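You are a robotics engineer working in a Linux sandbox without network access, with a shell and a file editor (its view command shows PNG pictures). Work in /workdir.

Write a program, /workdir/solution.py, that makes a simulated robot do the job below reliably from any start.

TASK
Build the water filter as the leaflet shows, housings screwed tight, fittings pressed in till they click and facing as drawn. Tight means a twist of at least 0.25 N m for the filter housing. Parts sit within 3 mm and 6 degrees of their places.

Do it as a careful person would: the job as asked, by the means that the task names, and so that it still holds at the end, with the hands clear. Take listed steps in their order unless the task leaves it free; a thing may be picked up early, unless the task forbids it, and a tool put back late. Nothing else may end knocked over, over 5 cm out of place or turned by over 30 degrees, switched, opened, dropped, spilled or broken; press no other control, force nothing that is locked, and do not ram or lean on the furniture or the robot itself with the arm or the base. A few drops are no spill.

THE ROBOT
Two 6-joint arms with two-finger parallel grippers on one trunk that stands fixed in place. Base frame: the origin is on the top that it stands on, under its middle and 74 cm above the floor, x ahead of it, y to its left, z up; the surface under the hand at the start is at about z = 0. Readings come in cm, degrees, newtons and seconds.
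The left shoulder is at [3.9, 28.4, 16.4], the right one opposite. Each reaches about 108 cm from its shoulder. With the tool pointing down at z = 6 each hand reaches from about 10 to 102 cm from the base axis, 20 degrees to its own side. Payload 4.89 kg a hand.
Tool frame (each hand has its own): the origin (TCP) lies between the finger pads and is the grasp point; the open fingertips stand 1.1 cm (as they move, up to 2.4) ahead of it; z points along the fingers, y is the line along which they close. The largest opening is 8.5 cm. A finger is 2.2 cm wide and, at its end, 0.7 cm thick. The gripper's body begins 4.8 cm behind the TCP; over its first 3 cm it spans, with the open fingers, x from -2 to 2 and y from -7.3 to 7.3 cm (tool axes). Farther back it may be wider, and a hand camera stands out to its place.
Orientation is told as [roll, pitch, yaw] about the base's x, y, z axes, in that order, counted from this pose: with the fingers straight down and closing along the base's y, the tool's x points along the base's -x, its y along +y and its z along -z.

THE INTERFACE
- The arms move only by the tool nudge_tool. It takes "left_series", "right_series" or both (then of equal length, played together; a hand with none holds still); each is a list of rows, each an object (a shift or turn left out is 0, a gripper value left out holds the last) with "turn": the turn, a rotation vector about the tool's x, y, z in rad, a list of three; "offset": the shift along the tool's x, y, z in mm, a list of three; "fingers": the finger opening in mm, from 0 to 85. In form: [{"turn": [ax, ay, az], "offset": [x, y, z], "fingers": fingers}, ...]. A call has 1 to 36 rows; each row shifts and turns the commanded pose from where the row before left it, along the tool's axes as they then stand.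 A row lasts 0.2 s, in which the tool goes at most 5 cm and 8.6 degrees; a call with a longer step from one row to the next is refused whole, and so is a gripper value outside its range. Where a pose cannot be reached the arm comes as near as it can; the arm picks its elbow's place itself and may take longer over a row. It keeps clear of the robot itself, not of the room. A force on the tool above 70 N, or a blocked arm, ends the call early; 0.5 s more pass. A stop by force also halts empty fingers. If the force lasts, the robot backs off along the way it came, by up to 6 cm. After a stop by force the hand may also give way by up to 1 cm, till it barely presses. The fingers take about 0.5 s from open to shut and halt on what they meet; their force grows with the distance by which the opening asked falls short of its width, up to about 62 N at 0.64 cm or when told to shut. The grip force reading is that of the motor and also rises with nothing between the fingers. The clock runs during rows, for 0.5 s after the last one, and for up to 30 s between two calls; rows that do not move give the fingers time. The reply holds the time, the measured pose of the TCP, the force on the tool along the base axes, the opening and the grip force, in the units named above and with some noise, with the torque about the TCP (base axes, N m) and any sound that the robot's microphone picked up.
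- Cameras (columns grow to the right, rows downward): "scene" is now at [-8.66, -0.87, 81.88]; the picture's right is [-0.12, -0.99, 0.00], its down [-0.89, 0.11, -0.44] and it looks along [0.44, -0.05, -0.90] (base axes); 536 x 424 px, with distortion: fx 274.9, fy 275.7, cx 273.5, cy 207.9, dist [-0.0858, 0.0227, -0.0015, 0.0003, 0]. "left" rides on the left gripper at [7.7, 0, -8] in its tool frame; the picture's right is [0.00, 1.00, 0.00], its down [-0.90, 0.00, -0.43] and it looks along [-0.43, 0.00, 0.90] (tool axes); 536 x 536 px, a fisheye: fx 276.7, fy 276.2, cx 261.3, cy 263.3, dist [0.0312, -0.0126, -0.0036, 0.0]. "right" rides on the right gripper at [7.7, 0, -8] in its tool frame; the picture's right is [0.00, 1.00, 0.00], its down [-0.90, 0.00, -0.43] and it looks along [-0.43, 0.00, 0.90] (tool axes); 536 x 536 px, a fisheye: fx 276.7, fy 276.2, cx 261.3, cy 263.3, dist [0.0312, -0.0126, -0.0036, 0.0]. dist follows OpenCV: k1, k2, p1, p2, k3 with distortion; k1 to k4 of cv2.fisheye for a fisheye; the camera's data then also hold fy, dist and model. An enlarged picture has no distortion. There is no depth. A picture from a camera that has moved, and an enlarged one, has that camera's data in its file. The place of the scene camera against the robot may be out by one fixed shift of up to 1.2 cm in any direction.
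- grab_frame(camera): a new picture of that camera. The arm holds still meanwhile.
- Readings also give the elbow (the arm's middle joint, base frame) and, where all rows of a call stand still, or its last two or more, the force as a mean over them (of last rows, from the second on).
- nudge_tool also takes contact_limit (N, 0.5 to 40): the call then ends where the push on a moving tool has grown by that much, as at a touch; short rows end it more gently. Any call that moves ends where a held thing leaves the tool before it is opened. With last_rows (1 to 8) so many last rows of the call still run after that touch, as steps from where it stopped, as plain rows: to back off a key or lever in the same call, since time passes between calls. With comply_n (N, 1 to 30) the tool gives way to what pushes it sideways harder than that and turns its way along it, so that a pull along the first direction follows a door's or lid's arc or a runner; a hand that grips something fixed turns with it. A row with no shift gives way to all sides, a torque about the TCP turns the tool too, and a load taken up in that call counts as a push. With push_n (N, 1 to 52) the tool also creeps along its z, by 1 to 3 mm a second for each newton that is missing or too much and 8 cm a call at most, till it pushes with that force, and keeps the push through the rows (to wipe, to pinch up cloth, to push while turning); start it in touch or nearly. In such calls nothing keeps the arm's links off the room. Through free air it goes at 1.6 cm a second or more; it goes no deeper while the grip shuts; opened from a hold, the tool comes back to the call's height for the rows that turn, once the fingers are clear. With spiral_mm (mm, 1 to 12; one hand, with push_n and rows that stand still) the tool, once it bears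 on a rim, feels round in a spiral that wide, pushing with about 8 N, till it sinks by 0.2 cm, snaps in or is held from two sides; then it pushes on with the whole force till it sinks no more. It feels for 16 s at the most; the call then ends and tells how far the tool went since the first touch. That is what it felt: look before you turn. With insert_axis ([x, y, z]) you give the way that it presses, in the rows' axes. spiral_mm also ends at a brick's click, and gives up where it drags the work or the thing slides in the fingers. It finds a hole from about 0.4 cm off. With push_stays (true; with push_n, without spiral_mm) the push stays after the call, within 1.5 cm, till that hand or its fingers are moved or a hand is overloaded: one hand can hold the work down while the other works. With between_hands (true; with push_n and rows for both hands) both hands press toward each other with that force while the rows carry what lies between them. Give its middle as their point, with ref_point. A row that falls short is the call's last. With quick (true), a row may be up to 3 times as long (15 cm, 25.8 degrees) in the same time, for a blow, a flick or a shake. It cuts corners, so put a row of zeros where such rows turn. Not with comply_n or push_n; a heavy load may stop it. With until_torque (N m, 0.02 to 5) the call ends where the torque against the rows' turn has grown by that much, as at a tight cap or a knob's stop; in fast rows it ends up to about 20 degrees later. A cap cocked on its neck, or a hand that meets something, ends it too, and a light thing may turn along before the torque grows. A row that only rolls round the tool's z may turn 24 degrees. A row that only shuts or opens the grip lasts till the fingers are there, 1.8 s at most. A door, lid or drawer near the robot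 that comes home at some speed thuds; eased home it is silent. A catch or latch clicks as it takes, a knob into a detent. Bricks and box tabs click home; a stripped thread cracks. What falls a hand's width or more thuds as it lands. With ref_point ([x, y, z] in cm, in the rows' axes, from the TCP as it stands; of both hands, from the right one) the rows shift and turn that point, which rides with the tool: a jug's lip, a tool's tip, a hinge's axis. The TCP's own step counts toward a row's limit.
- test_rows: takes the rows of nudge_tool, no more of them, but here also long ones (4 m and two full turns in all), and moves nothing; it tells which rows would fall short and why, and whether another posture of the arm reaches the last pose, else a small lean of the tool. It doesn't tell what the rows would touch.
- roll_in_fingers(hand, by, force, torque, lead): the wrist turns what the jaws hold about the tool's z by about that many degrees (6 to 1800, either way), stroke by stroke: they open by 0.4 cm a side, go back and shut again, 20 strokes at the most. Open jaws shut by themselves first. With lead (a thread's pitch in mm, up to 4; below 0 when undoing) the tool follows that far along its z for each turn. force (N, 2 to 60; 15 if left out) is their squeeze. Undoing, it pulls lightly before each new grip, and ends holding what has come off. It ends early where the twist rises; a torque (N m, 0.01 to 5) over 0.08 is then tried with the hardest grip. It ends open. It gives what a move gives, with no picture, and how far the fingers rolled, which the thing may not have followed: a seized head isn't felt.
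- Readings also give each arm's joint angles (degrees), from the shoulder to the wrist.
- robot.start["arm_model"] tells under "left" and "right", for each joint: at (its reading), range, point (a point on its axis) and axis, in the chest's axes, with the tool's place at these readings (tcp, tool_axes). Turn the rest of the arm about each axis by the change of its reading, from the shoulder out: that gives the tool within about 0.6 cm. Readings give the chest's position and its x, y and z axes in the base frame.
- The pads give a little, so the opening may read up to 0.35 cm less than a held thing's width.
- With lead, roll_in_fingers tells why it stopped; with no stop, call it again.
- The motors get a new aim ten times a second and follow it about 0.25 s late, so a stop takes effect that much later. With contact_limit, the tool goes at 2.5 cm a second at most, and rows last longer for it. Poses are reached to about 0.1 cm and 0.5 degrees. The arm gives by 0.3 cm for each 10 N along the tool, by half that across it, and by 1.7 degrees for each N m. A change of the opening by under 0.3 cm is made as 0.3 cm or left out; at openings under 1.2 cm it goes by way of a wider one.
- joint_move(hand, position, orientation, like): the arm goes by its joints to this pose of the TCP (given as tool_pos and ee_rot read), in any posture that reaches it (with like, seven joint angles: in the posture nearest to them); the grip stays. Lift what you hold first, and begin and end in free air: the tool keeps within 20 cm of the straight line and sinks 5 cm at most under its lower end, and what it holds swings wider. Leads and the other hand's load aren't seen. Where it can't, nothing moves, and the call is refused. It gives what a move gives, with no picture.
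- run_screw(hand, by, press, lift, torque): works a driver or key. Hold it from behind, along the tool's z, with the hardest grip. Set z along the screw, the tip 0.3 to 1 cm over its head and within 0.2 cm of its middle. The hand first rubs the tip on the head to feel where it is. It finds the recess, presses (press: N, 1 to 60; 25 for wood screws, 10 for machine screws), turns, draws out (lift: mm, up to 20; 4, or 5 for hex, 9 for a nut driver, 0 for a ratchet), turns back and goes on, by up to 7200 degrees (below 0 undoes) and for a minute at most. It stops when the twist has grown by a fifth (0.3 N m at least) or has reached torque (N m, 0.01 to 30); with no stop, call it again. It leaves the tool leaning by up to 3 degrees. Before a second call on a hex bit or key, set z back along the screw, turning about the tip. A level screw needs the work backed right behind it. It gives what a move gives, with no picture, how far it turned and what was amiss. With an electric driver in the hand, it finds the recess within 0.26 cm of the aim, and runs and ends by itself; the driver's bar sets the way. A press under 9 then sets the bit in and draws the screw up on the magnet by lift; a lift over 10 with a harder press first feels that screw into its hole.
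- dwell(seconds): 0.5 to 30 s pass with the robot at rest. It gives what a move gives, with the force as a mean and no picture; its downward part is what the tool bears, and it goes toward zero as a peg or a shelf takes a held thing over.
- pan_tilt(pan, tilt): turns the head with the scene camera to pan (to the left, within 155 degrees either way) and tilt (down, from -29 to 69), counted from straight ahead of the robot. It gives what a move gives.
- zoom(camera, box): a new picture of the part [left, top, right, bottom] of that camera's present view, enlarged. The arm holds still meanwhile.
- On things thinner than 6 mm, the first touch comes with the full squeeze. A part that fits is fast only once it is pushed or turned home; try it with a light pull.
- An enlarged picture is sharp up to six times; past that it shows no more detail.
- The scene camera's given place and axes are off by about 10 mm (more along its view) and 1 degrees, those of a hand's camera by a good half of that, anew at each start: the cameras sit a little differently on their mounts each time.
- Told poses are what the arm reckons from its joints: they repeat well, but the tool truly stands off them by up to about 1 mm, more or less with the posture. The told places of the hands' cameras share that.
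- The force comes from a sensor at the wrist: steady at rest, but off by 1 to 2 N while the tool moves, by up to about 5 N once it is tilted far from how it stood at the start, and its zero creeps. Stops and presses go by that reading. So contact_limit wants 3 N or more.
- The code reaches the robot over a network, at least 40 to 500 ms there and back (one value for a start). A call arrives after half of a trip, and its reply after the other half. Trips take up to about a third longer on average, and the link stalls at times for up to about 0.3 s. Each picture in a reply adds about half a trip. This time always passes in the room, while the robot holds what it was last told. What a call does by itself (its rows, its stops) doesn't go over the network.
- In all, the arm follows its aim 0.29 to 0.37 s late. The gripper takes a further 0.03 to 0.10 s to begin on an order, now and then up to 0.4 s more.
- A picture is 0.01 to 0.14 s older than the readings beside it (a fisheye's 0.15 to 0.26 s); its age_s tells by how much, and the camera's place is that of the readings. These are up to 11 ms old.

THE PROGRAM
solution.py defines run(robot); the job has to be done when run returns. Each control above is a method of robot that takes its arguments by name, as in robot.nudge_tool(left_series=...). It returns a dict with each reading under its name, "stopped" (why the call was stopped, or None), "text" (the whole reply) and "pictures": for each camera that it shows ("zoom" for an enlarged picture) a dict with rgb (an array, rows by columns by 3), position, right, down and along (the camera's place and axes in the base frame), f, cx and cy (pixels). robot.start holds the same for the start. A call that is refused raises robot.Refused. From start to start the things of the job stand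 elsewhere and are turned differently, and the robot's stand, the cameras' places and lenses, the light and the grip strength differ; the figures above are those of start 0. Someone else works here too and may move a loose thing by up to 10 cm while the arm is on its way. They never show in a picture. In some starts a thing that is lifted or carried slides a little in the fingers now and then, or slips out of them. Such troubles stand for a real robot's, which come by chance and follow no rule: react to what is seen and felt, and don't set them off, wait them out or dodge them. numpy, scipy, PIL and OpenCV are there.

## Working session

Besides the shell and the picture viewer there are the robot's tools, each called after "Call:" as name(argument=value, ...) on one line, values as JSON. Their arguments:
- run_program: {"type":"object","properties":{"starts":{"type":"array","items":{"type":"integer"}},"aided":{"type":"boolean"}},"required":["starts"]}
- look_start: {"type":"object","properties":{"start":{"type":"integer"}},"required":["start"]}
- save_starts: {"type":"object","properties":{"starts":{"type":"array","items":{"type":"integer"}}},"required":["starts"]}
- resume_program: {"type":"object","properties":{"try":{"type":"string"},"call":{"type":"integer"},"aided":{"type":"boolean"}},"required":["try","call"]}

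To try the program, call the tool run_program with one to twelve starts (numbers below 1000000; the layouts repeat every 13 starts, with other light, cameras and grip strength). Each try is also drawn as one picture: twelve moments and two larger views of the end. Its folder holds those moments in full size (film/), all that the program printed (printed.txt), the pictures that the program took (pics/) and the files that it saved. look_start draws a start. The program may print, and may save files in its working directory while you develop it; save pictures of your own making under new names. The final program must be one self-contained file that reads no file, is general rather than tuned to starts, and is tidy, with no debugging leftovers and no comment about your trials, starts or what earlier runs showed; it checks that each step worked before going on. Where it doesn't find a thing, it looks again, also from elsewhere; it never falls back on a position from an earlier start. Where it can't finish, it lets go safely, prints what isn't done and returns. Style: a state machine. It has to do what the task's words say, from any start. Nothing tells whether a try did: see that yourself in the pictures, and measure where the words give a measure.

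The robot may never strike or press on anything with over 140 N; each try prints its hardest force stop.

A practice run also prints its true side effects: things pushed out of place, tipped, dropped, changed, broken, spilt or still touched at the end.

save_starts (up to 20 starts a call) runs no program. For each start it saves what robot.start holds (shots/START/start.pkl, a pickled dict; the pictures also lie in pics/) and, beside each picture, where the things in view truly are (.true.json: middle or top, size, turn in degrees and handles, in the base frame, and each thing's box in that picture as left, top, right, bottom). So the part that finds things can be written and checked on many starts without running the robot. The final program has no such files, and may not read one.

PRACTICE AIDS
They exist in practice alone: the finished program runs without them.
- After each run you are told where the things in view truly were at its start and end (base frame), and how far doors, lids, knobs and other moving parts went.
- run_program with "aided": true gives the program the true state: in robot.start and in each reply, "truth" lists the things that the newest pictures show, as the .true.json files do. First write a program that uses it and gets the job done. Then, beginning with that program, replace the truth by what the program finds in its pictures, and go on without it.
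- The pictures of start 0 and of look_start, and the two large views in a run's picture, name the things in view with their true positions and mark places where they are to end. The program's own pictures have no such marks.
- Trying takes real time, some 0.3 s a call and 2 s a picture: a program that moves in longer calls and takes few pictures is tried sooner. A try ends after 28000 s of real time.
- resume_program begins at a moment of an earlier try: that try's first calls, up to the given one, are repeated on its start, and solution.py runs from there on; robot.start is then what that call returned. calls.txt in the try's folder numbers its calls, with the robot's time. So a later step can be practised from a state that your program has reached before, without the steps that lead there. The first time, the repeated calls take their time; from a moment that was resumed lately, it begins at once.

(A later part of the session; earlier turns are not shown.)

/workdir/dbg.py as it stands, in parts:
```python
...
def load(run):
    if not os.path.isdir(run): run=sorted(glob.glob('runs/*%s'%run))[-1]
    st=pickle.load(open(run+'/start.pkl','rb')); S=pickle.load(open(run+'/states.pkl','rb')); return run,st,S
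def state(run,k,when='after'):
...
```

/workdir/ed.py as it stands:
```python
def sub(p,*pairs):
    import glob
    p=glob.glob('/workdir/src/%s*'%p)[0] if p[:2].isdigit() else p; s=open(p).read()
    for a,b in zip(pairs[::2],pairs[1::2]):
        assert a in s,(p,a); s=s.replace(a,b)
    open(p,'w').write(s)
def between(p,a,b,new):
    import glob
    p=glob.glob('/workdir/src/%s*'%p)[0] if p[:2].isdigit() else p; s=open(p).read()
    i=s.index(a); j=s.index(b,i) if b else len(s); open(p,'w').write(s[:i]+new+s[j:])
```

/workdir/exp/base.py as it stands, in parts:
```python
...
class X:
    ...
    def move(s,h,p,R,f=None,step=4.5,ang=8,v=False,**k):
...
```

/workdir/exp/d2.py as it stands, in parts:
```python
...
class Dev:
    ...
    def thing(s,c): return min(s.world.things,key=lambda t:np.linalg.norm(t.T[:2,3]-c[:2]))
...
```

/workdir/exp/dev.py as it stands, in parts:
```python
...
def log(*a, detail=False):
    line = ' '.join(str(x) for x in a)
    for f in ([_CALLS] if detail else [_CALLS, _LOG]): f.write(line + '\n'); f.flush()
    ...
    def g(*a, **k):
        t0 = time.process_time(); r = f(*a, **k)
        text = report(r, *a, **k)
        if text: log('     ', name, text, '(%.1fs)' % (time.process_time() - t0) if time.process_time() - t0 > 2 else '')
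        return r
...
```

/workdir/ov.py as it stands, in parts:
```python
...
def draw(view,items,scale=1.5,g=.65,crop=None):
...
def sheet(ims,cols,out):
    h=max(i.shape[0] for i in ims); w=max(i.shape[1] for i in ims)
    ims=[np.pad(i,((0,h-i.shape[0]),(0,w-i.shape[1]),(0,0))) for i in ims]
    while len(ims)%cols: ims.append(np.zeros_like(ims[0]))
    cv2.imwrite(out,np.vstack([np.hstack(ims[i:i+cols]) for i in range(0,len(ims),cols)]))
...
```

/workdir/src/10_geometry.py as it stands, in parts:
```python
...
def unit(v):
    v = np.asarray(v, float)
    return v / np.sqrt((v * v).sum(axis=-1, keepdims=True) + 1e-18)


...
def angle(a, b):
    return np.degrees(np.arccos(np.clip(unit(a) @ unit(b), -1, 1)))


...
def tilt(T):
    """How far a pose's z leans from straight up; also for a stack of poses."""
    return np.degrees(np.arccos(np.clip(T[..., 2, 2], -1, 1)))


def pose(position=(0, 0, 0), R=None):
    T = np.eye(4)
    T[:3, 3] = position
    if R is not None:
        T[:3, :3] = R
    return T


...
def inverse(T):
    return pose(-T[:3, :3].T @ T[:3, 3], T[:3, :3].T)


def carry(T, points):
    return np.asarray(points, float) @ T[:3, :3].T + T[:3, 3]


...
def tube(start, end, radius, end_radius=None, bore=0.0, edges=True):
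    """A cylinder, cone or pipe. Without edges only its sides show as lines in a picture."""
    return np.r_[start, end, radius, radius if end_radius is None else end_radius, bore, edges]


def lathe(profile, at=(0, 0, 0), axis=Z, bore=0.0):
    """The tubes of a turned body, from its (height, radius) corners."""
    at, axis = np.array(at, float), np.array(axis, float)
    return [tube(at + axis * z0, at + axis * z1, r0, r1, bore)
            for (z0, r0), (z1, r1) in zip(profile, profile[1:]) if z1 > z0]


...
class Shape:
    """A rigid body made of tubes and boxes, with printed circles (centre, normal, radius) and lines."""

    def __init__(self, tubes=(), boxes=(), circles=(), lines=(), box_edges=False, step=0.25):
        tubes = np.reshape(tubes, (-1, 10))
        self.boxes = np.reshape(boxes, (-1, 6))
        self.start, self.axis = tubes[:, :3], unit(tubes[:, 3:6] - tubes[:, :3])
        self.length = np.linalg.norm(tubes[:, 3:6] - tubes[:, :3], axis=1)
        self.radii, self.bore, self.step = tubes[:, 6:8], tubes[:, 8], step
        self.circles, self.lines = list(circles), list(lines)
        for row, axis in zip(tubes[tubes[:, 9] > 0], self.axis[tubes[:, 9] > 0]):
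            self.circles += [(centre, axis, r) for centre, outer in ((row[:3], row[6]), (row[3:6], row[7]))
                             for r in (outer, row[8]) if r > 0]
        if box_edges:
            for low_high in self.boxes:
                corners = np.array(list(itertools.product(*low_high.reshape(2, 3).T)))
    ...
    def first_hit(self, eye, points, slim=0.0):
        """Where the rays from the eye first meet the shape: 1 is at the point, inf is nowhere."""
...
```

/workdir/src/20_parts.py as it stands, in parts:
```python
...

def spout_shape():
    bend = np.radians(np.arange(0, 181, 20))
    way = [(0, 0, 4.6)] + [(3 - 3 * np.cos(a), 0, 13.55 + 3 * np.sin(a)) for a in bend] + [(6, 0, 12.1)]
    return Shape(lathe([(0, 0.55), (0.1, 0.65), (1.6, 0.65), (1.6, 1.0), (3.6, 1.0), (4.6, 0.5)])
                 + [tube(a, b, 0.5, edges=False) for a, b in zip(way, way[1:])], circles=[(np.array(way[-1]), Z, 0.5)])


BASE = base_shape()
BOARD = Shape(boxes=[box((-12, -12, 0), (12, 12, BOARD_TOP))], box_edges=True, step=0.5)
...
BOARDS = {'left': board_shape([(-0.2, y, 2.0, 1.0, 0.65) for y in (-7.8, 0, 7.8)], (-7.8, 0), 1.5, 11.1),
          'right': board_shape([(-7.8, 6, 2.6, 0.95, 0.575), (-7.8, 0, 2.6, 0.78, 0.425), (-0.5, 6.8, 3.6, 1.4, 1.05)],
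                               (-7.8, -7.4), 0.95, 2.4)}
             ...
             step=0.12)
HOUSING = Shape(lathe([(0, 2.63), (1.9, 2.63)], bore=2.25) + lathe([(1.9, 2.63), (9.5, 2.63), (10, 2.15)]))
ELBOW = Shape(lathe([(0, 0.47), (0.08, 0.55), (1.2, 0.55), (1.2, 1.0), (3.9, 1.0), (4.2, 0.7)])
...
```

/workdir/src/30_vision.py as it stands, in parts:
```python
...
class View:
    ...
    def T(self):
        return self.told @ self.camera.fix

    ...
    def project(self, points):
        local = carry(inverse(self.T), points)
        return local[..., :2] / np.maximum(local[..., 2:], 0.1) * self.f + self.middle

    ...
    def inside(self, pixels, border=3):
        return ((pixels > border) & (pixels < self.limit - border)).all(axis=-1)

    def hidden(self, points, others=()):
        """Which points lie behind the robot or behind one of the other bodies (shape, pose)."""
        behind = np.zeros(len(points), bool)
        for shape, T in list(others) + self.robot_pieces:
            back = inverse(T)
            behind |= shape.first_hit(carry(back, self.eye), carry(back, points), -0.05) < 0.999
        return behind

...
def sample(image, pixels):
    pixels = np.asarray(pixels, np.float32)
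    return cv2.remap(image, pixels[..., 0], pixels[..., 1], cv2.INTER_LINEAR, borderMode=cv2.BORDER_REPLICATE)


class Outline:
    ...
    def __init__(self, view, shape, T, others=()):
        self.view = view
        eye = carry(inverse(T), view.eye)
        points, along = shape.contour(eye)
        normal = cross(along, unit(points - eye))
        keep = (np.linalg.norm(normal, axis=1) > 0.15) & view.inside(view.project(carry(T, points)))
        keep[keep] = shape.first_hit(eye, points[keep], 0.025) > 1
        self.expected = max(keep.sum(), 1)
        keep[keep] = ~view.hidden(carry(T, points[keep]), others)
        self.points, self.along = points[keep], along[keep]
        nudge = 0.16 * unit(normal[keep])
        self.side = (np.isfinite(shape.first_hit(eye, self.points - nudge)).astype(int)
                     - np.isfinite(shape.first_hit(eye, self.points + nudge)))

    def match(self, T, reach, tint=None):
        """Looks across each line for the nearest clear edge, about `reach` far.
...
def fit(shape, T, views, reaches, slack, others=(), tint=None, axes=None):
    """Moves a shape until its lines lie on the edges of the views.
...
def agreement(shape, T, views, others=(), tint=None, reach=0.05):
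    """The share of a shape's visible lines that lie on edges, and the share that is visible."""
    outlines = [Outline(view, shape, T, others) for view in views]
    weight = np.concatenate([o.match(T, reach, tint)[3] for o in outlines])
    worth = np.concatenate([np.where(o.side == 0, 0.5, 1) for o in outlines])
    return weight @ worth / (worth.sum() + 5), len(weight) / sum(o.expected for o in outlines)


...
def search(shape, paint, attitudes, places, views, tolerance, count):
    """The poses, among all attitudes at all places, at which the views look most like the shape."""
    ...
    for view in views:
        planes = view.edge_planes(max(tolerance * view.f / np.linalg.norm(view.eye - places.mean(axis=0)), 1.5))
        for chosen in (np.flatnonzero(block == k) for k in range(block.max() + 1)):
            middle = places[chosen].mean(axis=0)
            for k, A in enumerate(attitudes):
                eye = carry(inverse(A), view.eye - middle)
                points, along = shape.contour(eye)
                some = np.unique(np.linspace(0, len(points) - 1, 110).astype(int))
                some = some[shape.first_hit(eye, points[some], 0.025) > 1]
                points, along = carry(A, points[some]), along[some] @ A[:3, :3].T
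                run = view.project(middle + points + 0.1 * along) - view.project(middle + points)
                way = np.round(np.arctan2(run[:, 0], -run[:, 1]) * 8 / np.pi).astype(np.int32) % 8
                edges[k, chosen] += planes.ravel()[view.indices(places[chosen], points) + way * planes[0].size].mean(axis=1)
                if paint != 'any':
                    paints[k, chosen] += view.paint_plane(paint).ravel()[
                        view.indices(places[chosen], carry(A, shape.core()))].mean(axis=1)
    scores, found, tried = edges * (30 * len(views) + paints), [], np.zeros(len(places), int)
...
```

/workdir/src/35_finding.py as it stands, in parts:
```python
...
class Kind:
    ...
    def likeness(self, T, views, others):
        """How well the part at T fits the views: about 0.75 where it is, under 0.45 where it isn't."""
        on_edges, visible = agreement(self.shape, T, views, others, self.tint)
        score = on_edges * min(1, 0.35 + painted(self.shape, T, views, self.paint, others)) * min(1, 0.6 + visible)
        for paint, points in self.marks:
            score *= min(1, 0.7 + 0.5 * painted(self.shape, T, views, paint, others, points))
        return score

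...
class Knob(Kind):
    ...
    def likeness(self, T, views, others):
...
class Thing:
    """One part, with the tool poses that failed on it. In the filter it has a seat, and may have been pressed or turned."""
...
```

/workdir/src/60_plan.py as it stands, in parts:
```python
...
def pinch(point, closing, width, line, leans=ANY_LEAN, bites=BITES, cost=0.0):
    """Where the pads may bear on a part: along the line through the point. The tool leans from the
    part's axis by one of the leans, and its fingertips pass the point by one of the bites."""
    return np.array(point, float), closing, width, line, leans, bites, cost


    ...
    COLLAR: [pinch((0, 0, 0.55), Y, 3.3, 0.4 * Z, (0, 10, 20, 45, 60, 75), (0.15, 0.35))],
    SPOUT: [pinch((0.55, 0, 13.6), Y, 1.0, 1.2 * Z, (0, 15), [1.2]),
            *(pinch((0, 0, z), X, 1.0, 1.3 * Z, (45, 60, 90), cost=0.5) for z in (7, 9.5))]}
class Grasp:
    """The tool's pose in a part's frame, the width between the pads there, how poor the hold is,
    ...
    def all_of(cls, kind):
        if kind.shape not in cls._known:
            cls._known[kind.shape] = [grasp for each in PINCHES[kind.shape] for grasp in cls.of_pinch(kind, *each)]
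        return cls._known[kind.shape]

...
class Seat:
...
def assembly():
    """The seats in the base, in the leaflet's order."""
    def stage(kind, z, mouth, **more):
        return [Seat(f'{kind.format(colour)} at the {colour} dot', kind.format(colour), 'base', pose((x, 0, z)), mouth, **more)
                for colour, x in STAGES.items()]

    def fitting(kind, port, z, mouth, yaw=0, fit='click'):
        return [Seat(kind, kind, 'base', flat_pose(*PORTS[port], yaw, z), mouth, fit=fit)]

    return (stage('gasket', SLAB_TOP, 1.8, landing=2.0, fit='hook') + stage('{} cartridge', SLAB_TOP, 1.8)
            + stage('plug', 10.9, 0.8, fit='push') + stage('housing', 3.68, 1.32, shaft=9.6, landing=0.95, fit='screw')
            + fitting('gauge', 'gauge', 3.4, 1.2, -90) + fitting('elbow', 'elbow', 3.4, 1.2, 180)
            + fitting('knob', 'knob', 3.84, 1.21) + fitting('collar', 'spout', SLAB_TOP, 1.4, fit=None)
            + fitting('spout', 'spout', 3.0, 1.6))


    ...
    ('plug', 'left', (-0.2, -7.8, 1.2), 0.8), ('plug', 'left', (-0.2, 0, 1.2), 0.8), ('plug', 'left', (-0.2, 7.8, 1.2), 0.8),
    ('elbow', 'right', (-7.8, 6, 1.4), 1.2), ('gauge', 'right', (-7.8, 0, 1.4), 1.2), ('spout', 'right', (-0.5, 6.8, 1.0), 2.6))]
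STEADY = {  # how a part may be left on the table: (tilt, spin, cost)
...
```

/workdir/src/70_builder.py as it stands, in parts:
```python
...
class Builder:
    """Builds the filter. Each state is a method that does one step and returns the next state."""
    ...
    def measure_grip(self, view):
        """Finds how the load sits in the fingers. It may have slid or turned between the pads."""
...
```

```bash
cd /workdir && cat > t34.py <<'E'
from dbg import *
run,k=sys.argv[1],int(sys.argv[2])
b0,V0=state(run,k-1); b,V=state(run,k); kind=b.thing.kind
g0=inverse(V0[-1].tool)@b0.thing.T; v=V[0]
T0=v.tool@g0; skew=np.degrees(.05/kind.shape.size)
F=fit(kind.shape,T0,[v],[0.15,0.08,0.05,0.03],(0.2,0.08,0.2,skew,5,skew),tint=kind.tint,axes=v.tool[:3,:3])
print(kind.likeness(b0.thing.T,V0[-1:],()),kind.likeness(T0,[v],()),kind.likeness(F,[v],()),kind.likeness(b.thing.T,[v],()))
sheet([draw(V0[-1],[],.8),draw(V0[-1],[b0.thing.body],.8),draw(v,[],.8),draw(v,[(kind.shape,T0)],.8),draw(v,[(kind.shape,F)],.8),draw(v,[b.thing.body],.8)],3,'v/a.png')
E
python3 t34.py 030_start58 96; grep -h -A1 -E '^\[[0-9]+\] (pick|bring|align).*housing' runs/030_start5[378]/log.txt | head -0; python3 - <<'E'
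import re,glob
for d in sorted(glob.glob('/workdir/runs/030_start*')):
    seat='';out=[]
    for l in open(d+'/log.txt'):
        m=re.match(r'\[(\d+)\] (\w+) #\d+ t\d+ real\d+ (\w+)',l)
        if m: seat=m[3]; k=m[1]
        m=re.search(r'measure_grip (\S+) .*err \[(.*)\]',l)
        if m and seat!='spout':
            e=[float(x) for x in m[2].split()]
            if max(map(abs,e))>.27: out.append('%s[%s] %s %s'%(seat,k,m[1],e))
    print(d[-7:],out[:8])
E
```

```text
0.5177411737972725 0.6980102696772826 0.7291489188444782 0.7679105001748017
start53 []
start57 ['housing[111] 0.70 [0.49, -0.49, -0.01]', 'housing[111] 0.69 [0.29, -0.09, -0.05]']
start58 ['gasket[5] 0.82 [0.03, 0.03, 0.28]', 'gasket[7] 0.86 [-0.02, 0.05, 0.29]', 'housing[96] 0.77 [0.54, 0.53, -0.45]', 'housing[98] 0.70 [0.48, 0.42, -0.51]', 'housing[99] 0.74 [0.42, 0.5, -0.54]', 'housing[114] 0.65 [-0.02, 0.04, -0.7]', 'housing[115] 0.71 [-0.01, -0.32, -0.66]', 'housing[117] 0.71 [0.05, -0.37, -0.7]']
start59 []
start60 []
start61 ['housing[96] 0.56 [0.44, 0.2, -0.32]', 'housing[97] 0.69 [0.46, 0.22, -0.22]', 'housing[97] 0.60 [0.39, 0.26, -0.33]', 'housing[97] 0.65 [0.41, 0.2, -0.38]', 'elbow[147] 0.58 [0.45, 0.08, -0.37]']
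start62 ['black[57] 0.81 [-0.05, 0.02, 0.66]', 'black[57] 0.78 [-0.12, 0.04, 0.6]', 'housing[119] 0.72 [0.31, 0.58, -0.05]', 'collar[190] 0.74 [0.41, 0.17, -0.18]', 'collar[190] 0.77 [0.37, 0.21, -0.22]']
```

View /workdir/v/a.png

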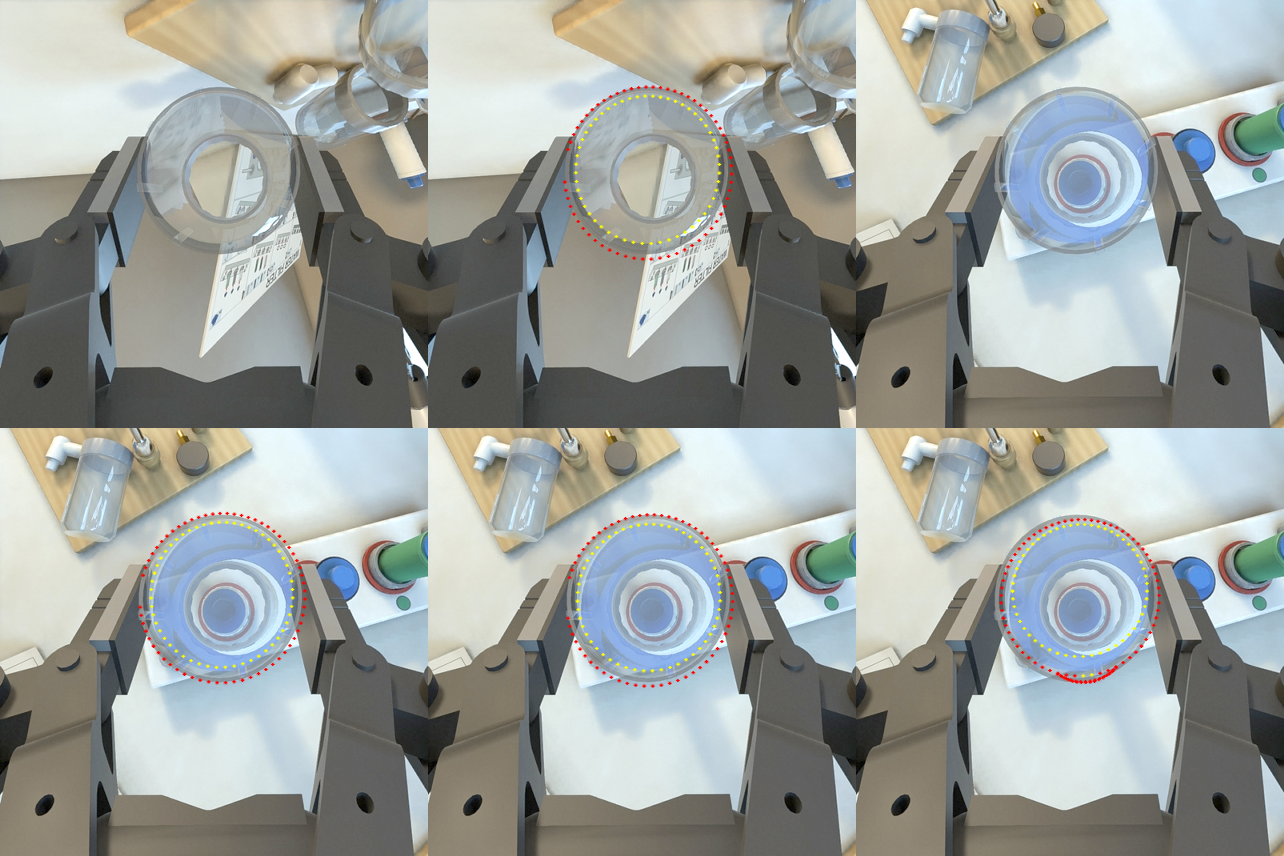

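```bash
cd /workdir && cat > t35.py <<'E'
# collect in-hand picture sequences with the planned grip -> cache/hand.pkl
from dbg import *
import re
WORDS = {'gasket': 'gasket', 'white cartridge': 'white filter', 'black cartridge': 'black', 'green cartridge': 'green', 'plug': 'plug', 'housing': 'housing', 'gauge': 'gauge', 'elbow': 'elbow', 'knob': 'knob', 'collar': 'collar', 'spout': 'spout'}
def truth_of(kind,c,truth):
    tt=[t for t in truth or [] if WORDS[kind.name] in t['name'] and (kind.name=='collar' or 'collar' not in t['name'])]
    if not tt: return None
    t=min(tt,key=lambda t:np.linalg.norm(c-t['centre'])); return t if np.linalg.norm(c-t['centre'])<3 else None
def carries(run,kinds=None):
    run,st,S=load(run); text=open(run+'/log.txt').read(); parts=re.split(r'^\[\d+\] ',text,flags=re.M)[1:]
    cur=None
    for k,s in enumerate(S):
        if s['name']=='pick':
            if cur: yield cur
            cur=None; m=re.search(r'measure_grip \S+ d\[(.*?)\] r\[(.*?)\]',parts[k])
            if not m or s['after']['thing'] is None: continue
            name=s['after']['things'][s['after']['thing']][0]
            if kinds and not any(x in name for x in kinds): continue
            b,V=state(run,k); d,r=(np.array(x.split(),float) for x in m.groups()); g=inverse(V[-1].tool)@b.thing.T
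            g0=pose(g[:3,3]-d,Rotation.from_rotvec(-r,True).as_matrix()@g[:3,:3])
            cur=dict(run=run,kind=b.thing.kind,g0=g0,views=[(k,V[-1])],pre=V[0])
        elif cur and s['name'] in('bring','align') and s['pics']:
            b,V=state(run,k); cur['views']+=[(k,v) for v in (V[:1] if s['name']=='bring' else V)]
        elif cur and s['name'] not in ('bring','align'): yield cur; cur=None
E
cat > t36.py <<'E'
from t35 import *
import __main__
kinds=sys.argv[1].split(','); runs=sorted(glob.glob('runs/030_start*')+glob.glob('runs/028_start*'))
class Fake: pass
tot=[]
for run in runs:
  for c in carries(run,kinds):
    kind=c['kind']; b=Fake(); b.thing=Thing(kind,None,1); h=b.hand=Fake(); h.has_load=lambda:True; h.grip=h.firm_grip=c['g0']; b.move=Fake(); b.move.grasp=Grasp.all_of(kind)[0]
    line=''; bad=False
    for k,v in c['views']:
        h.T=v.tool; Builder.measure_grip(b,v); T=v.tool@h.grip; t=truth_of(kind,carry(T,kind.shape.centre),v.truth)
        if not t: continue
        e=carry(T,kind.shape.centre)-t['centre']; e0=carry(v.tool@c['g0'],kind.shape.centre)-t['centre']; et=min(tilt(T),180-tilt(T))-min(t['tilt'],180-t['tilt'])
        tot.append((np.hypot(*e[:2]),abs(e[2]),abs(et),np.linalg.norm(e0)))
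        line+=' | %d %.2f e%.2f/%.2f t%.0f (%.2f)%s'%(k,kind.likeness(T,[v],()),np.hypot(*e[:2]),e[2],et,np.linalg.norm(e0),'' if h.firm_grip is c['g0'] else '*'); bad|=np.linalg.norm(e)>.38 or abs(et)>3 or h.firm_grip is not c['g0']
    if bad: print(run[5:8],run[14:],kind.name[:7],'ax%.0f'%angle(T[:3,2],v.eye-carry(T,kind.shape.centre)),line,flush=True)
tot=np.array(tot); print(len(tot),'mean',tot.mean(0).round(3),'p95',np.percentile(tot,95,axis=0).round(2))
E
time python3 t36.py housing
```

```text
028 0 housing ax5  | 103 0.79 e0.02/0.01 t-0 (0.12) | 104 0.83 e0.12/-0.13 t1 (0.12)* | 105 0.79 e0.16/-0.03 t0 (0.23)*
030 53 housing ax4  | 129 0.61 e0.09/-0.00 t-1 (0.09) | 130 0.63 e0.10/-0.02 t-1 (0.09) | 131 0.71 e0.21/-0.48 t1 (0.06)*
030 57 housing ax2  | 109 0.61 e0.09/0.02 t-1 (0.09) | 110 0.58 e0.14/0.02 t-1 (0.15) | 111 0.60 e0.23/0.05 t-1 (0.24) | 111 0.58 e0.26/0.09 t6 (0.25)
030 58 housing ax11  | 95 0.51 e0.13/0.11 t-0 (0.15) | 96 0.80 e0.78/-0.37 t10 (0.17)*
030 58 housing ax33  | 104 0.74 e0.08/0.02 t1 (0.12) | 105 0.73 e0.07/0.11 t-0 (0.49)* | 106 0.79 e0.13/0.06 t-0 (0.48)*
030 58 housing ax5  | 114 0.67 e0.04/-0.68 t-11 (0.14)* | 115 0.64 e0.59/-0.18 t-7 (0.19)*
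030 58 housing ax67  | 133 0.62 e0.17/0.11 t-1 (0.21) | 134 0.58 e0.06/0.11 t-0 (0.19) | 135 0.76 e0.45/-0.36 t-0 (0.26)* | 135 0.75 e0.50/-0.35 t-1 (0.22)*
030 61 housing ax75  | 95 0.67 e0.23/0.09 t-2 (0.22) | 96 0.58 e0.93/-0.02 t1 (0.25)* | 97 0.73 e0.38/-0.03 t2 (0.28)* | 97 0.73 e0.39/-0.07 t-3 (0.20)* | 97 0.76 e0.42/-0.13 t4 (0.19)*
030 62 housing ax7  | 117 0.65 e0.11/0.09 t-0 (0.18) | 118 0.70 e0.24/0.04 t0 (0.24) | 119 0.66 e0.17/0.05 t1 (0.22) | 119 0.63 e0.46/0.17 t8 (0.51)
100 mean [0.145 0.088 1.051 0.147] p95 [0.45 0.22 4.51 0.25]
real	0m27.839s
user	0m27.250s
sys	0m0.306s
```

```bash
cd /workdir && cat > t37.py <<'E'
from t35 import *
runs=sorted(glob.glob('runs/030_start*')+glob.glob('runs/028_start*'))
rs=np.arange(1.6,3.0,.025); zs=np.arange(-.6,10.6,.05); acc=np.zeros((len(rs),len(zs))); cnt=acc+1e-6; a=np.radians(np.arange(0,360,6)); sil=np.zeros((len(rs),11)); sc=sil+1e-6; ims=[]
for run in runs:
  for c in carries(run,['housing']):
    for k,v in c['views'][:2]:
        T=v.tool@c['g0']; t=truth_of(c['kind'],carry(T,HOUSING.centre),v.truth)
        if not t or np.linalg.norm(carry(T,HOUSING.centre)-t['centre'])>.22: continue
        ax=angle(T[:3,2],v.eye-carry(T,HOUSING.centre))
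        if k==c['views'][1][0] and len(ims)<12 and (ax>15 or len(ims)<2): ims.append(draw(v,[],.6,g=.9))
        g=cv2.GaussianBlur(v.tones,(0,0),.7); 
        R,Zz,A=np.meshgrid(rs,zs,a,indexing='ij'); P=carry(T,np.stack([R*np.cos(A),R*np.sin(A),Zz],-1)); tan=np.stack([-np.sin(A),np.cos(A),0*A],-1)@T[:3,:3].T
        u=v.project(P); f=unit(v.project(P+.01*tan)-u); n=f[...,::-1]*(1,-1)
        ok=v.inside(u)&~v.hidden(P[::8,::8].reshape(-1,3)).reshape(P[::8,::8].shape[:3]).repeat(8,0).repeat(8,1)[:len(rs),:len(zs)]
        s=lambda p:sample(g,p.reshape(-1,len(a),2))
        e=np.linalg.norm(s(u+n)-s(u-n),axis=-1).reshape(ok.shape); e=e**2/(e**2+.06**2)
        acc+=(e*ok).sum(2); cnt+=ok.sum(2)
H=acc/cnt; H=(H-H.min())/(H.max()-H.min()); im=cv2.applyColorMap(cv2.resize(np.uint8(255*H),None,fx=5.7,fy=4,interpolation=0),cv2.COLORMAP_JET)
for z in range(11): cv2.putText(im,'|%d'%z,(int((z+.6)/.05*5.7),12),0,.45,(255,255,255))
for r in np.arange(1.8,3,.2): cv2.putText(im,'_%.1f'%r,(0,int((r-1.6)/.025*4)),0,.45,(255,255,255))
sheet(ims,4,'v/b.png'); o=cv2.imread('v/b.png'); cv2.imwrite('v/a.png',np.vstack([o[:,:im.shape[1]],im]))
E
time python3 t37.py
```

```text
real	0m13.492s
user	0m13.307s
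sys	0m0.484s
```

View /workdir/v/a.png

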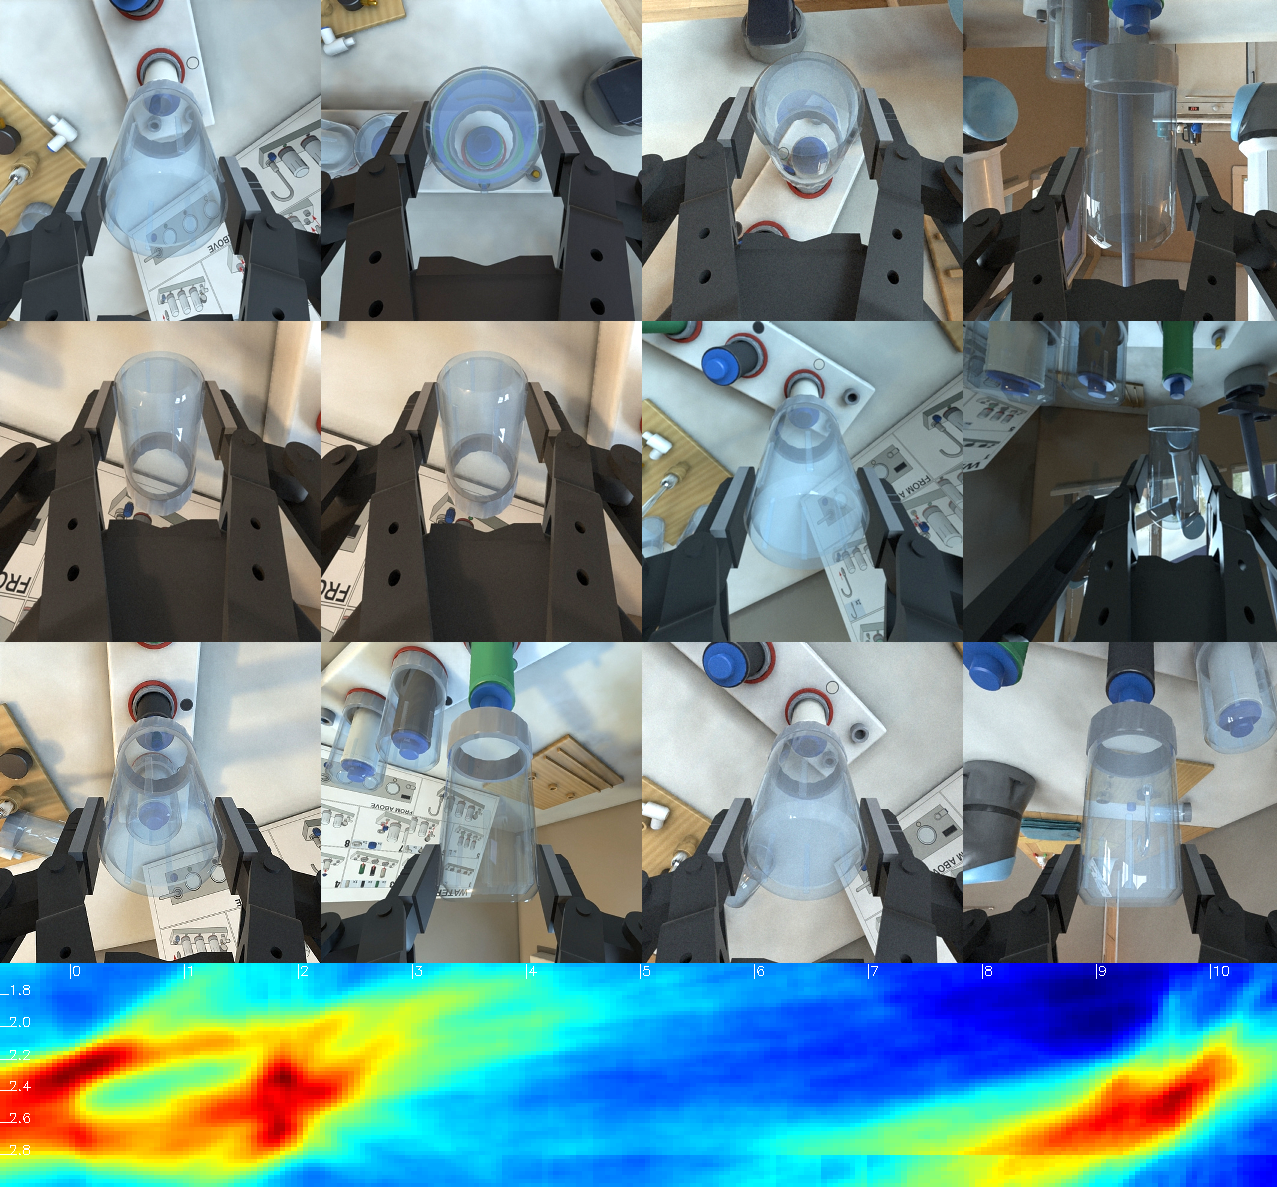

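```bash
cd /workdir && python3 - <<'E'
from ed import *
sub('10','''    """A rigid body made of tubes and boxes, with printed circles (centre, normal, radius) and lines."""

    def __init__(self, tubes=(), boxes=(), circles=(), lines=(), box_edges=False, step=0.25):
        tubes = np.reshape(tubes, (-1, 10))
''','''    """A rigid body made of tubes and boxes, with printed circles (centre, normal, radius) and lines.

    If some of it is clear, `opaque` is the shape of the rest."""

    def __init__(self, tubes=(), boxes=(), circles=(), lines=(), box_edges=False, step=0.25, opaque=None):
        tubes, self.opaque = np.reshape(tubes, (-1, 10)), opaque or self
''')
sub('30','keep[keep] = shape.first_hit(eye, points[keep], 0.025) > 1','keep[keep] = shape.opaque.first_hit(eye, points[keep], 0.025) > 1',
 'some = some[shape.first_hit(eye, points[some], 0.025) > 1]','some = some[shape.opaque.first_hit(eye, points[some], 0.025) > 1]')
E
cat > t38.py <<'E'
from t35 import *
runs=sorted(glob.glob('runs/030_start*')+glob.glob('runs/028_start*')); data=[]
for run in runs:
  for c in carries(run,['housing']):
    for k,v in c['views'][:2]:
        T=v.tool@c['g0']; t=truth_of(c['kind'],carry(T,HOUSING.centre),v.truth)
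        if t and np.linalg.norm(carry(T,HOUSING.centre)-t['centre'])<.22: data.append((v,T))
def hs(ro=2.63,ri=2.25,h=1.9,rt=2.6,z1=9.5,z2=10,r2=2.15,see=True,ends=True):
    c=lathe([(0,ro),(h,ro)],bore=ri)
    if ends: return Shape(c+[tube((0,0,h),(0,0,z1),rt,edges=False),tube((0,0,z1),(0,0,z2),rt,r2)],opaque=Shape(c) if see else None)
    return Shape(c+[tube((0,0,h),(0,0,z1),rt,edges=False),tube((0,0,z1),(0,0,z2),rt,r2,edges=False)],circles=[(z1*Z,Z,rt)],opaque=Shape(c) if see else None)
def ev(s): return np.mean([agreement(s,fit(s,T,[v],[.08,.04],(.1,.08,.1,.5,1,.5),axes=v.tool[:3,:3]),[v],reach=.03)[0] for v,T in data])
print(len(data),ev(HOUSING),ev(hs(see=False)),ev(hs()),ev(hs(ends=False)))
P=dict(ro=2.66,ri=2.25,h=1.85,rt=2.6,z1=9.5,z2=10,r2=2.2)
for name in P:
    print(name,['%.2f:%.3f'%(P[name]+d,ev(hs(**dict(P,**{name:P[name]+d})))) for d in np.array([-2,-1,0,1,2])*(.04 if name in('ro','ri','rt') else .1)],flush=True)
E
time python3 t38.py
```

```text
49 0.5844183688139538 0.61328219743418 0.6031679627834952 0.6215013504710899
ro ['2.58:0.601', '2.62:0.616', '2.66:0.622', '2.70:0.614', '2.74:0.587']
ri ['2.17:0.586', '2.21:0.605', '2.25:0.622', '2.29:0.624', '2.33:0.613']
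h ['1.65:0.600', '1.75:0.622', '1.85:0.622', '1.95:0.609', '2.05:0.591']
rt ['2.52:0.615', '2.56:0.625', '2.60:0.622', '2.64:0.597', '2.68:0.566']
z1 ['9.30:0.621', '9.40:0.622', '9.50:0.622', '9.60:0.610', '9.70:0.595']
z2 ['9.80:0.595', '9.90:0.606', '10.00:0.622', '10.10:0.617', '10.20:0.605']
r2 ['2.00:0.592', '2.10:0.601', '2.20:0.622', '2.30:0.620', '2.40:0.608']
real	0m19.407s
user	0m19.236s
sys	0m0.270s
```

```bash
cd /workdir && python3 - <<'E'
from ed import *
between('20','HOUSING = Shape(','ELBOW = ','''HOUSING_NUT = lathe([(0, 2.65), (1.8, 2.65)], bore=2.27)
HOUSING = Shape(HOUSING_NUT + [tube(1.8 * Z, 9.45 * Z, 2.57, edges=False), tube(9.45 * Z, 10 * Z, 2.57, 2.22)],
                opaque=Shape(HOUSING_NUT))
''')
between('20','def spout_shape():','BASE = base_shape','''def spout_shape():
    bend = np.radians(np.arange(0, 181, 18))
    way = [(0, 0, 4.9)] + [(3 - 3 * np.cos(a), 0, 13.08 + 3 * np.sin(a)) for a in bend] + [(6, 0, 11.75)]
    return Shape(lathe([(0, 0.55), (0.1, 0.64), (1.2, 0.64), (1.2, 0.99), (4.25, 0.99), (4.9, 0.47)])
                 + [tube(a, b, 0.47, edges=False) for a, b in zip(way, way[1:])], circles=[(np.array(way[-1]), Z, 0.47)])


''')
sub('60',"pinch((0.55, 0, 13.6), Y","pinch((0.55, 0, 13.15), Y","fitting('spout', 'spout', 3.0, 1.6)","fitting('spout', 'spout', 3.4, 1.2)","(-0.5, 6.8, 1.0), 2.6)","(-0.5, 6.8, 1.4), 1.2)")
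E
python3 t36.py housing; cat > t31.py <<'E'
from dbg import *
ims=[]
for run,ks in (('030_start57',(225,226,227,229)),('030_start58',(209,)),('030_start53',(205,)),):
  for k in ks:
    b,V=state(run,k); B=b.world.boards['right']; p=carry(B,(-.5,6.8,2))
    for v in V:
        if v.inside(v.project(p),30) and not v.hidden(p[None])[0]: ims+=[draw(v,[],crop=(p,8,300)),draw(v,[(BOARDS['right'],B)],crop=(p,8,300))]
run,st,S=load('030_start57')
for k,s in enumerate(S):
    if s['name']=='seek' and k>190:
        b,V=state(run,k); B=b.world.boards['right']; p=carry(B,(-.5,6.8,2))
        for v in V:
            if v.inside(v.project(p),30) and not v.hidden(p[None])[0]: ims+=[draw(v,[],crop=(p,8,300)),draw(v,[(BOARDS['right'],B)],crop=(p,8,300))]
sheet(ims[:12],4,'v/a.png')
E
python3 t31.py
```

```text
030 57 housing ax1  | 109 0.58 e0.11/-0.03 t-0 (0.09) | 110 0.68 e0.14/-0.00 t-1 (0.15) | 111 0.57 e0.22/0.14 t0 (0.24) | 111 0.52 e0.34/0.16 t7 (0.25)
030 62 housing ax6  | 117 0.62 e0.18/0.11 t-0 (0.18) | 118 0.72 e0.19/0.07 t0 (0.24) | 119 0.67 e0.18/0.14 t0 (0.22) | 119 0.58 e0.48/0.19 t6 (0.51)
100 mean [0.117 0.072 0.611 0.147] p95 [0.21 0.2  1.53 0.25]
```

View /workdir/v/a.png

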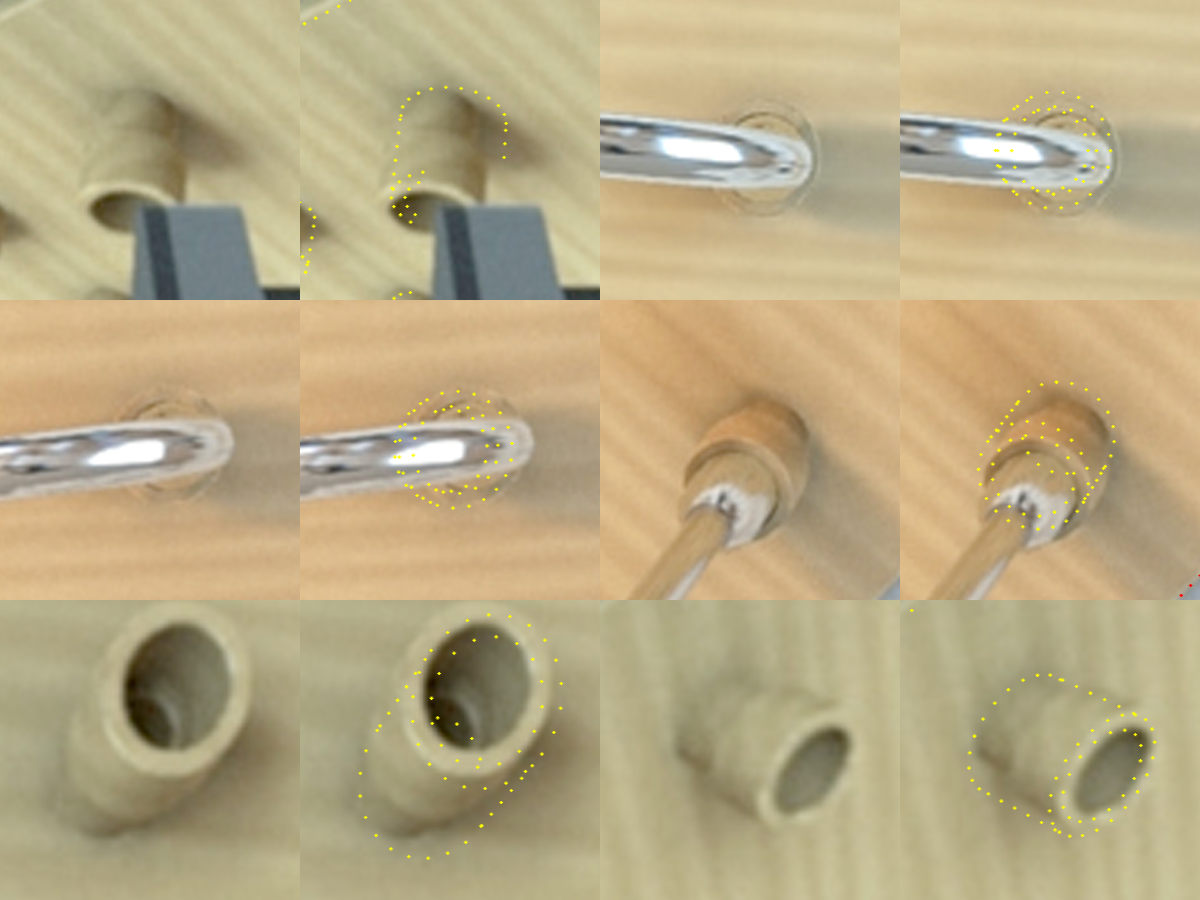

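```bash
cd /workdir && python3 t36.py gasket,cartridge,plug,gauge,elbow,collar; grep -E '^ +gauge 0|^\[[0-9]+\] (locate|accept).* gauge' runs/030_start{53,61}/log.txt | cut -c1-170
```

```text
028 0 elbow ax86  | 127 0.78 e0.26/0.16 t-0 (0.15)* | 128 0.70 e0.14/0.21 t-0 (0.13)*
028 0 elbow ax28  | 149 0.84 e0.12/0.02 t1 (0.06) | 150 0.75 e0.04/-0.29 t-3 (0.44)* | 151 0.81 e0.06/-0.18 t-1 (0.46)*
028 2 green c ax74  | 77 0.88 e0.15/0.04 t-0 (0.08) | 78 0.87 e0.11/0.11 t0 (0.15) | 79 0.71 e0.07/0.01 t3 (0.14) | 79 0.81 e0.13/0.64 t-1 (0.14)*
028 3 gasket ax39  | 38 0.77 e0.05/0.37 t-0 (0.09)* | 39 0.78 e0.04/0.33 t-1 (0.12)* | 40 0.77 e0.10/0.37 t-0 (0.13)*
028 3 plug ax33  | 91 0.75 e0.07/0.09 t0 (0.12) | 92 0.56 e0.32/-0.23 t-23 (0.38)
030 58 gasket ax37  | 5 0.82 e0.02/0.25 t1 (0.08)* | 6 0.87 e0.06/0.21 t-1 (0.10)* | 7 0.87 e0.05/0.26 t-1 (0.06)*
030 58 green c ax31  | 56 0.88 e0.12/0.14 t0 (0.10) | 57 0.68 e0.15/0.38 t1 (0.41) | 58 0.67 e0.48/0.46 t0 (0.59)*
030 58 elbow ax46  | 160 0.78 e0.08/-0.01 t-1 (0.09) | 161 0.71 e0.07/0.02 t-0 (0.34)*
030 58 elbow ax39  | 181 0.76 e0.12/0.26 t-2 (0.16)* | 182 0.63 e0.07/0.32 t0 (0.21)* | 183 0.65 e0.04/0.30 t-2 (0.21)*
030 58 collar ax39  | 201 0.81 e0.11/0.05 t1 (0.17) | 202 0.85 e0.04/0.14 t-1 (0.27)* | 203 0.67 e0.04/0.07 t0 (0.31)*
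030 61 elbow ax86  | 146 0.63 e0.05/0.10 t-0 (0.11) | 147 0.57 e0.49/-0.39 t-0 (0.19)*
030 61 elbow ax41  | 172 0.60 e0.22/0.02 t-1 (0.20) | 173 0.67 e0.09/-0.17 t1 (0.19)* | 174 0.72 e0.09/-0.22 t-1 (0.18)*
030 62 black c ax85  | 55 0.89 e0.07/0.16 t-1 (0.27) | 56 0.84 e0.13/0.05 t1 (0.25) | 57 0.81 e0.08/0.66 t0 (0.18)* | 57 0.78 e0.14/0.61 t0 (0.19)*
030 62 collar ax34  | 188 0.71 e0.11/0.10 t0 (0.09) | 189 0.81 e0.18/0.09 t0 (0.02) | 190 0.74 e0.43/-0.17 t1 (0.06)* | 190 0.78 e0.42/-0.22 t-0 (0.01)*
419 mean [0.103 0.089 0.794 0.131] p95 [0.21 0.21 2.01 0.29]
runs/030_start53/log.txt:          gauge 0.74 [ 33.55 -39.54   1.88] t89.9 y63 | true [31.1, -37.6, 1.9] t90 y-127.0 err [ 0.02 -0.1  -0.01]
runs/030_start53/log.txt:[138] locate #654 t1039 real1480 gauge
runs/030_start53/log.txt:          gauge 0.87 [ 33.61 -39.45   1.84] t90.7 y171 | true [31.1, -37.6, 1.9] t90 y-127.0 err [ 0.09  0.   -0.1 ] (3.5s)
runs/030_start53/log.txt:[145] locate #685 t1102 real1534 gauge
runs/030_start53/log.txt:          gauge 0.78 [48.93 -8.25  0.83] t89.8 y-126 | true [45.8, -8.1, 0.9] t90 y-90.0 err [ 0.09 -0.14 -0.05] (3.5s)
runs/030_start53/log.txt:[152] locate #719 t1167 real1588 gauge
runs/030_start53/log.txt:          gauge 0.79 [19.5   6.53  0.99] t91.7 y5 | true [22.1, 8.0, 0.9] t90 y120.0 err [0.04 0.05 0.  ] (3.5s)
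runs/030_start53/log.txt:[160] accept #754 t1238 real1655 gauge
runs/030_start61/log.txt:          gauge 0.76 [ 40.59 -41.5    1.82] t88.7 y-5 | true [40.9, -44.5, 1.9] t90 y8.0 err [ 0.19  0.   -0.02]
runs/030_start61/log.txt:[124] locate #609 t1131 real1601 gauge
runs/030_start61/log.txt:          gauge 0.79 [ 40.62 -41.41   1.9 ] t90.7 y-107 | true [40.9, -44.5, 1.9] t90 y8.0 err [ 0.18  0.08 -0.04] (3.6s)
runs/030_start61/log.txt:[131] locate #645 t1199 real1662 gauge
runs/030_start61/log.txt:          gauge 0.67 [ 29.34 -35.43   1.29] t0.0 y119 | true [29.2, -35.5, 4.4] t0 y29.0 err [ 0.14  0.07 -0.06] (2.4s)
runs/030_start61/log.txt:[139] accept #675 t1267 real1754 gauge
```

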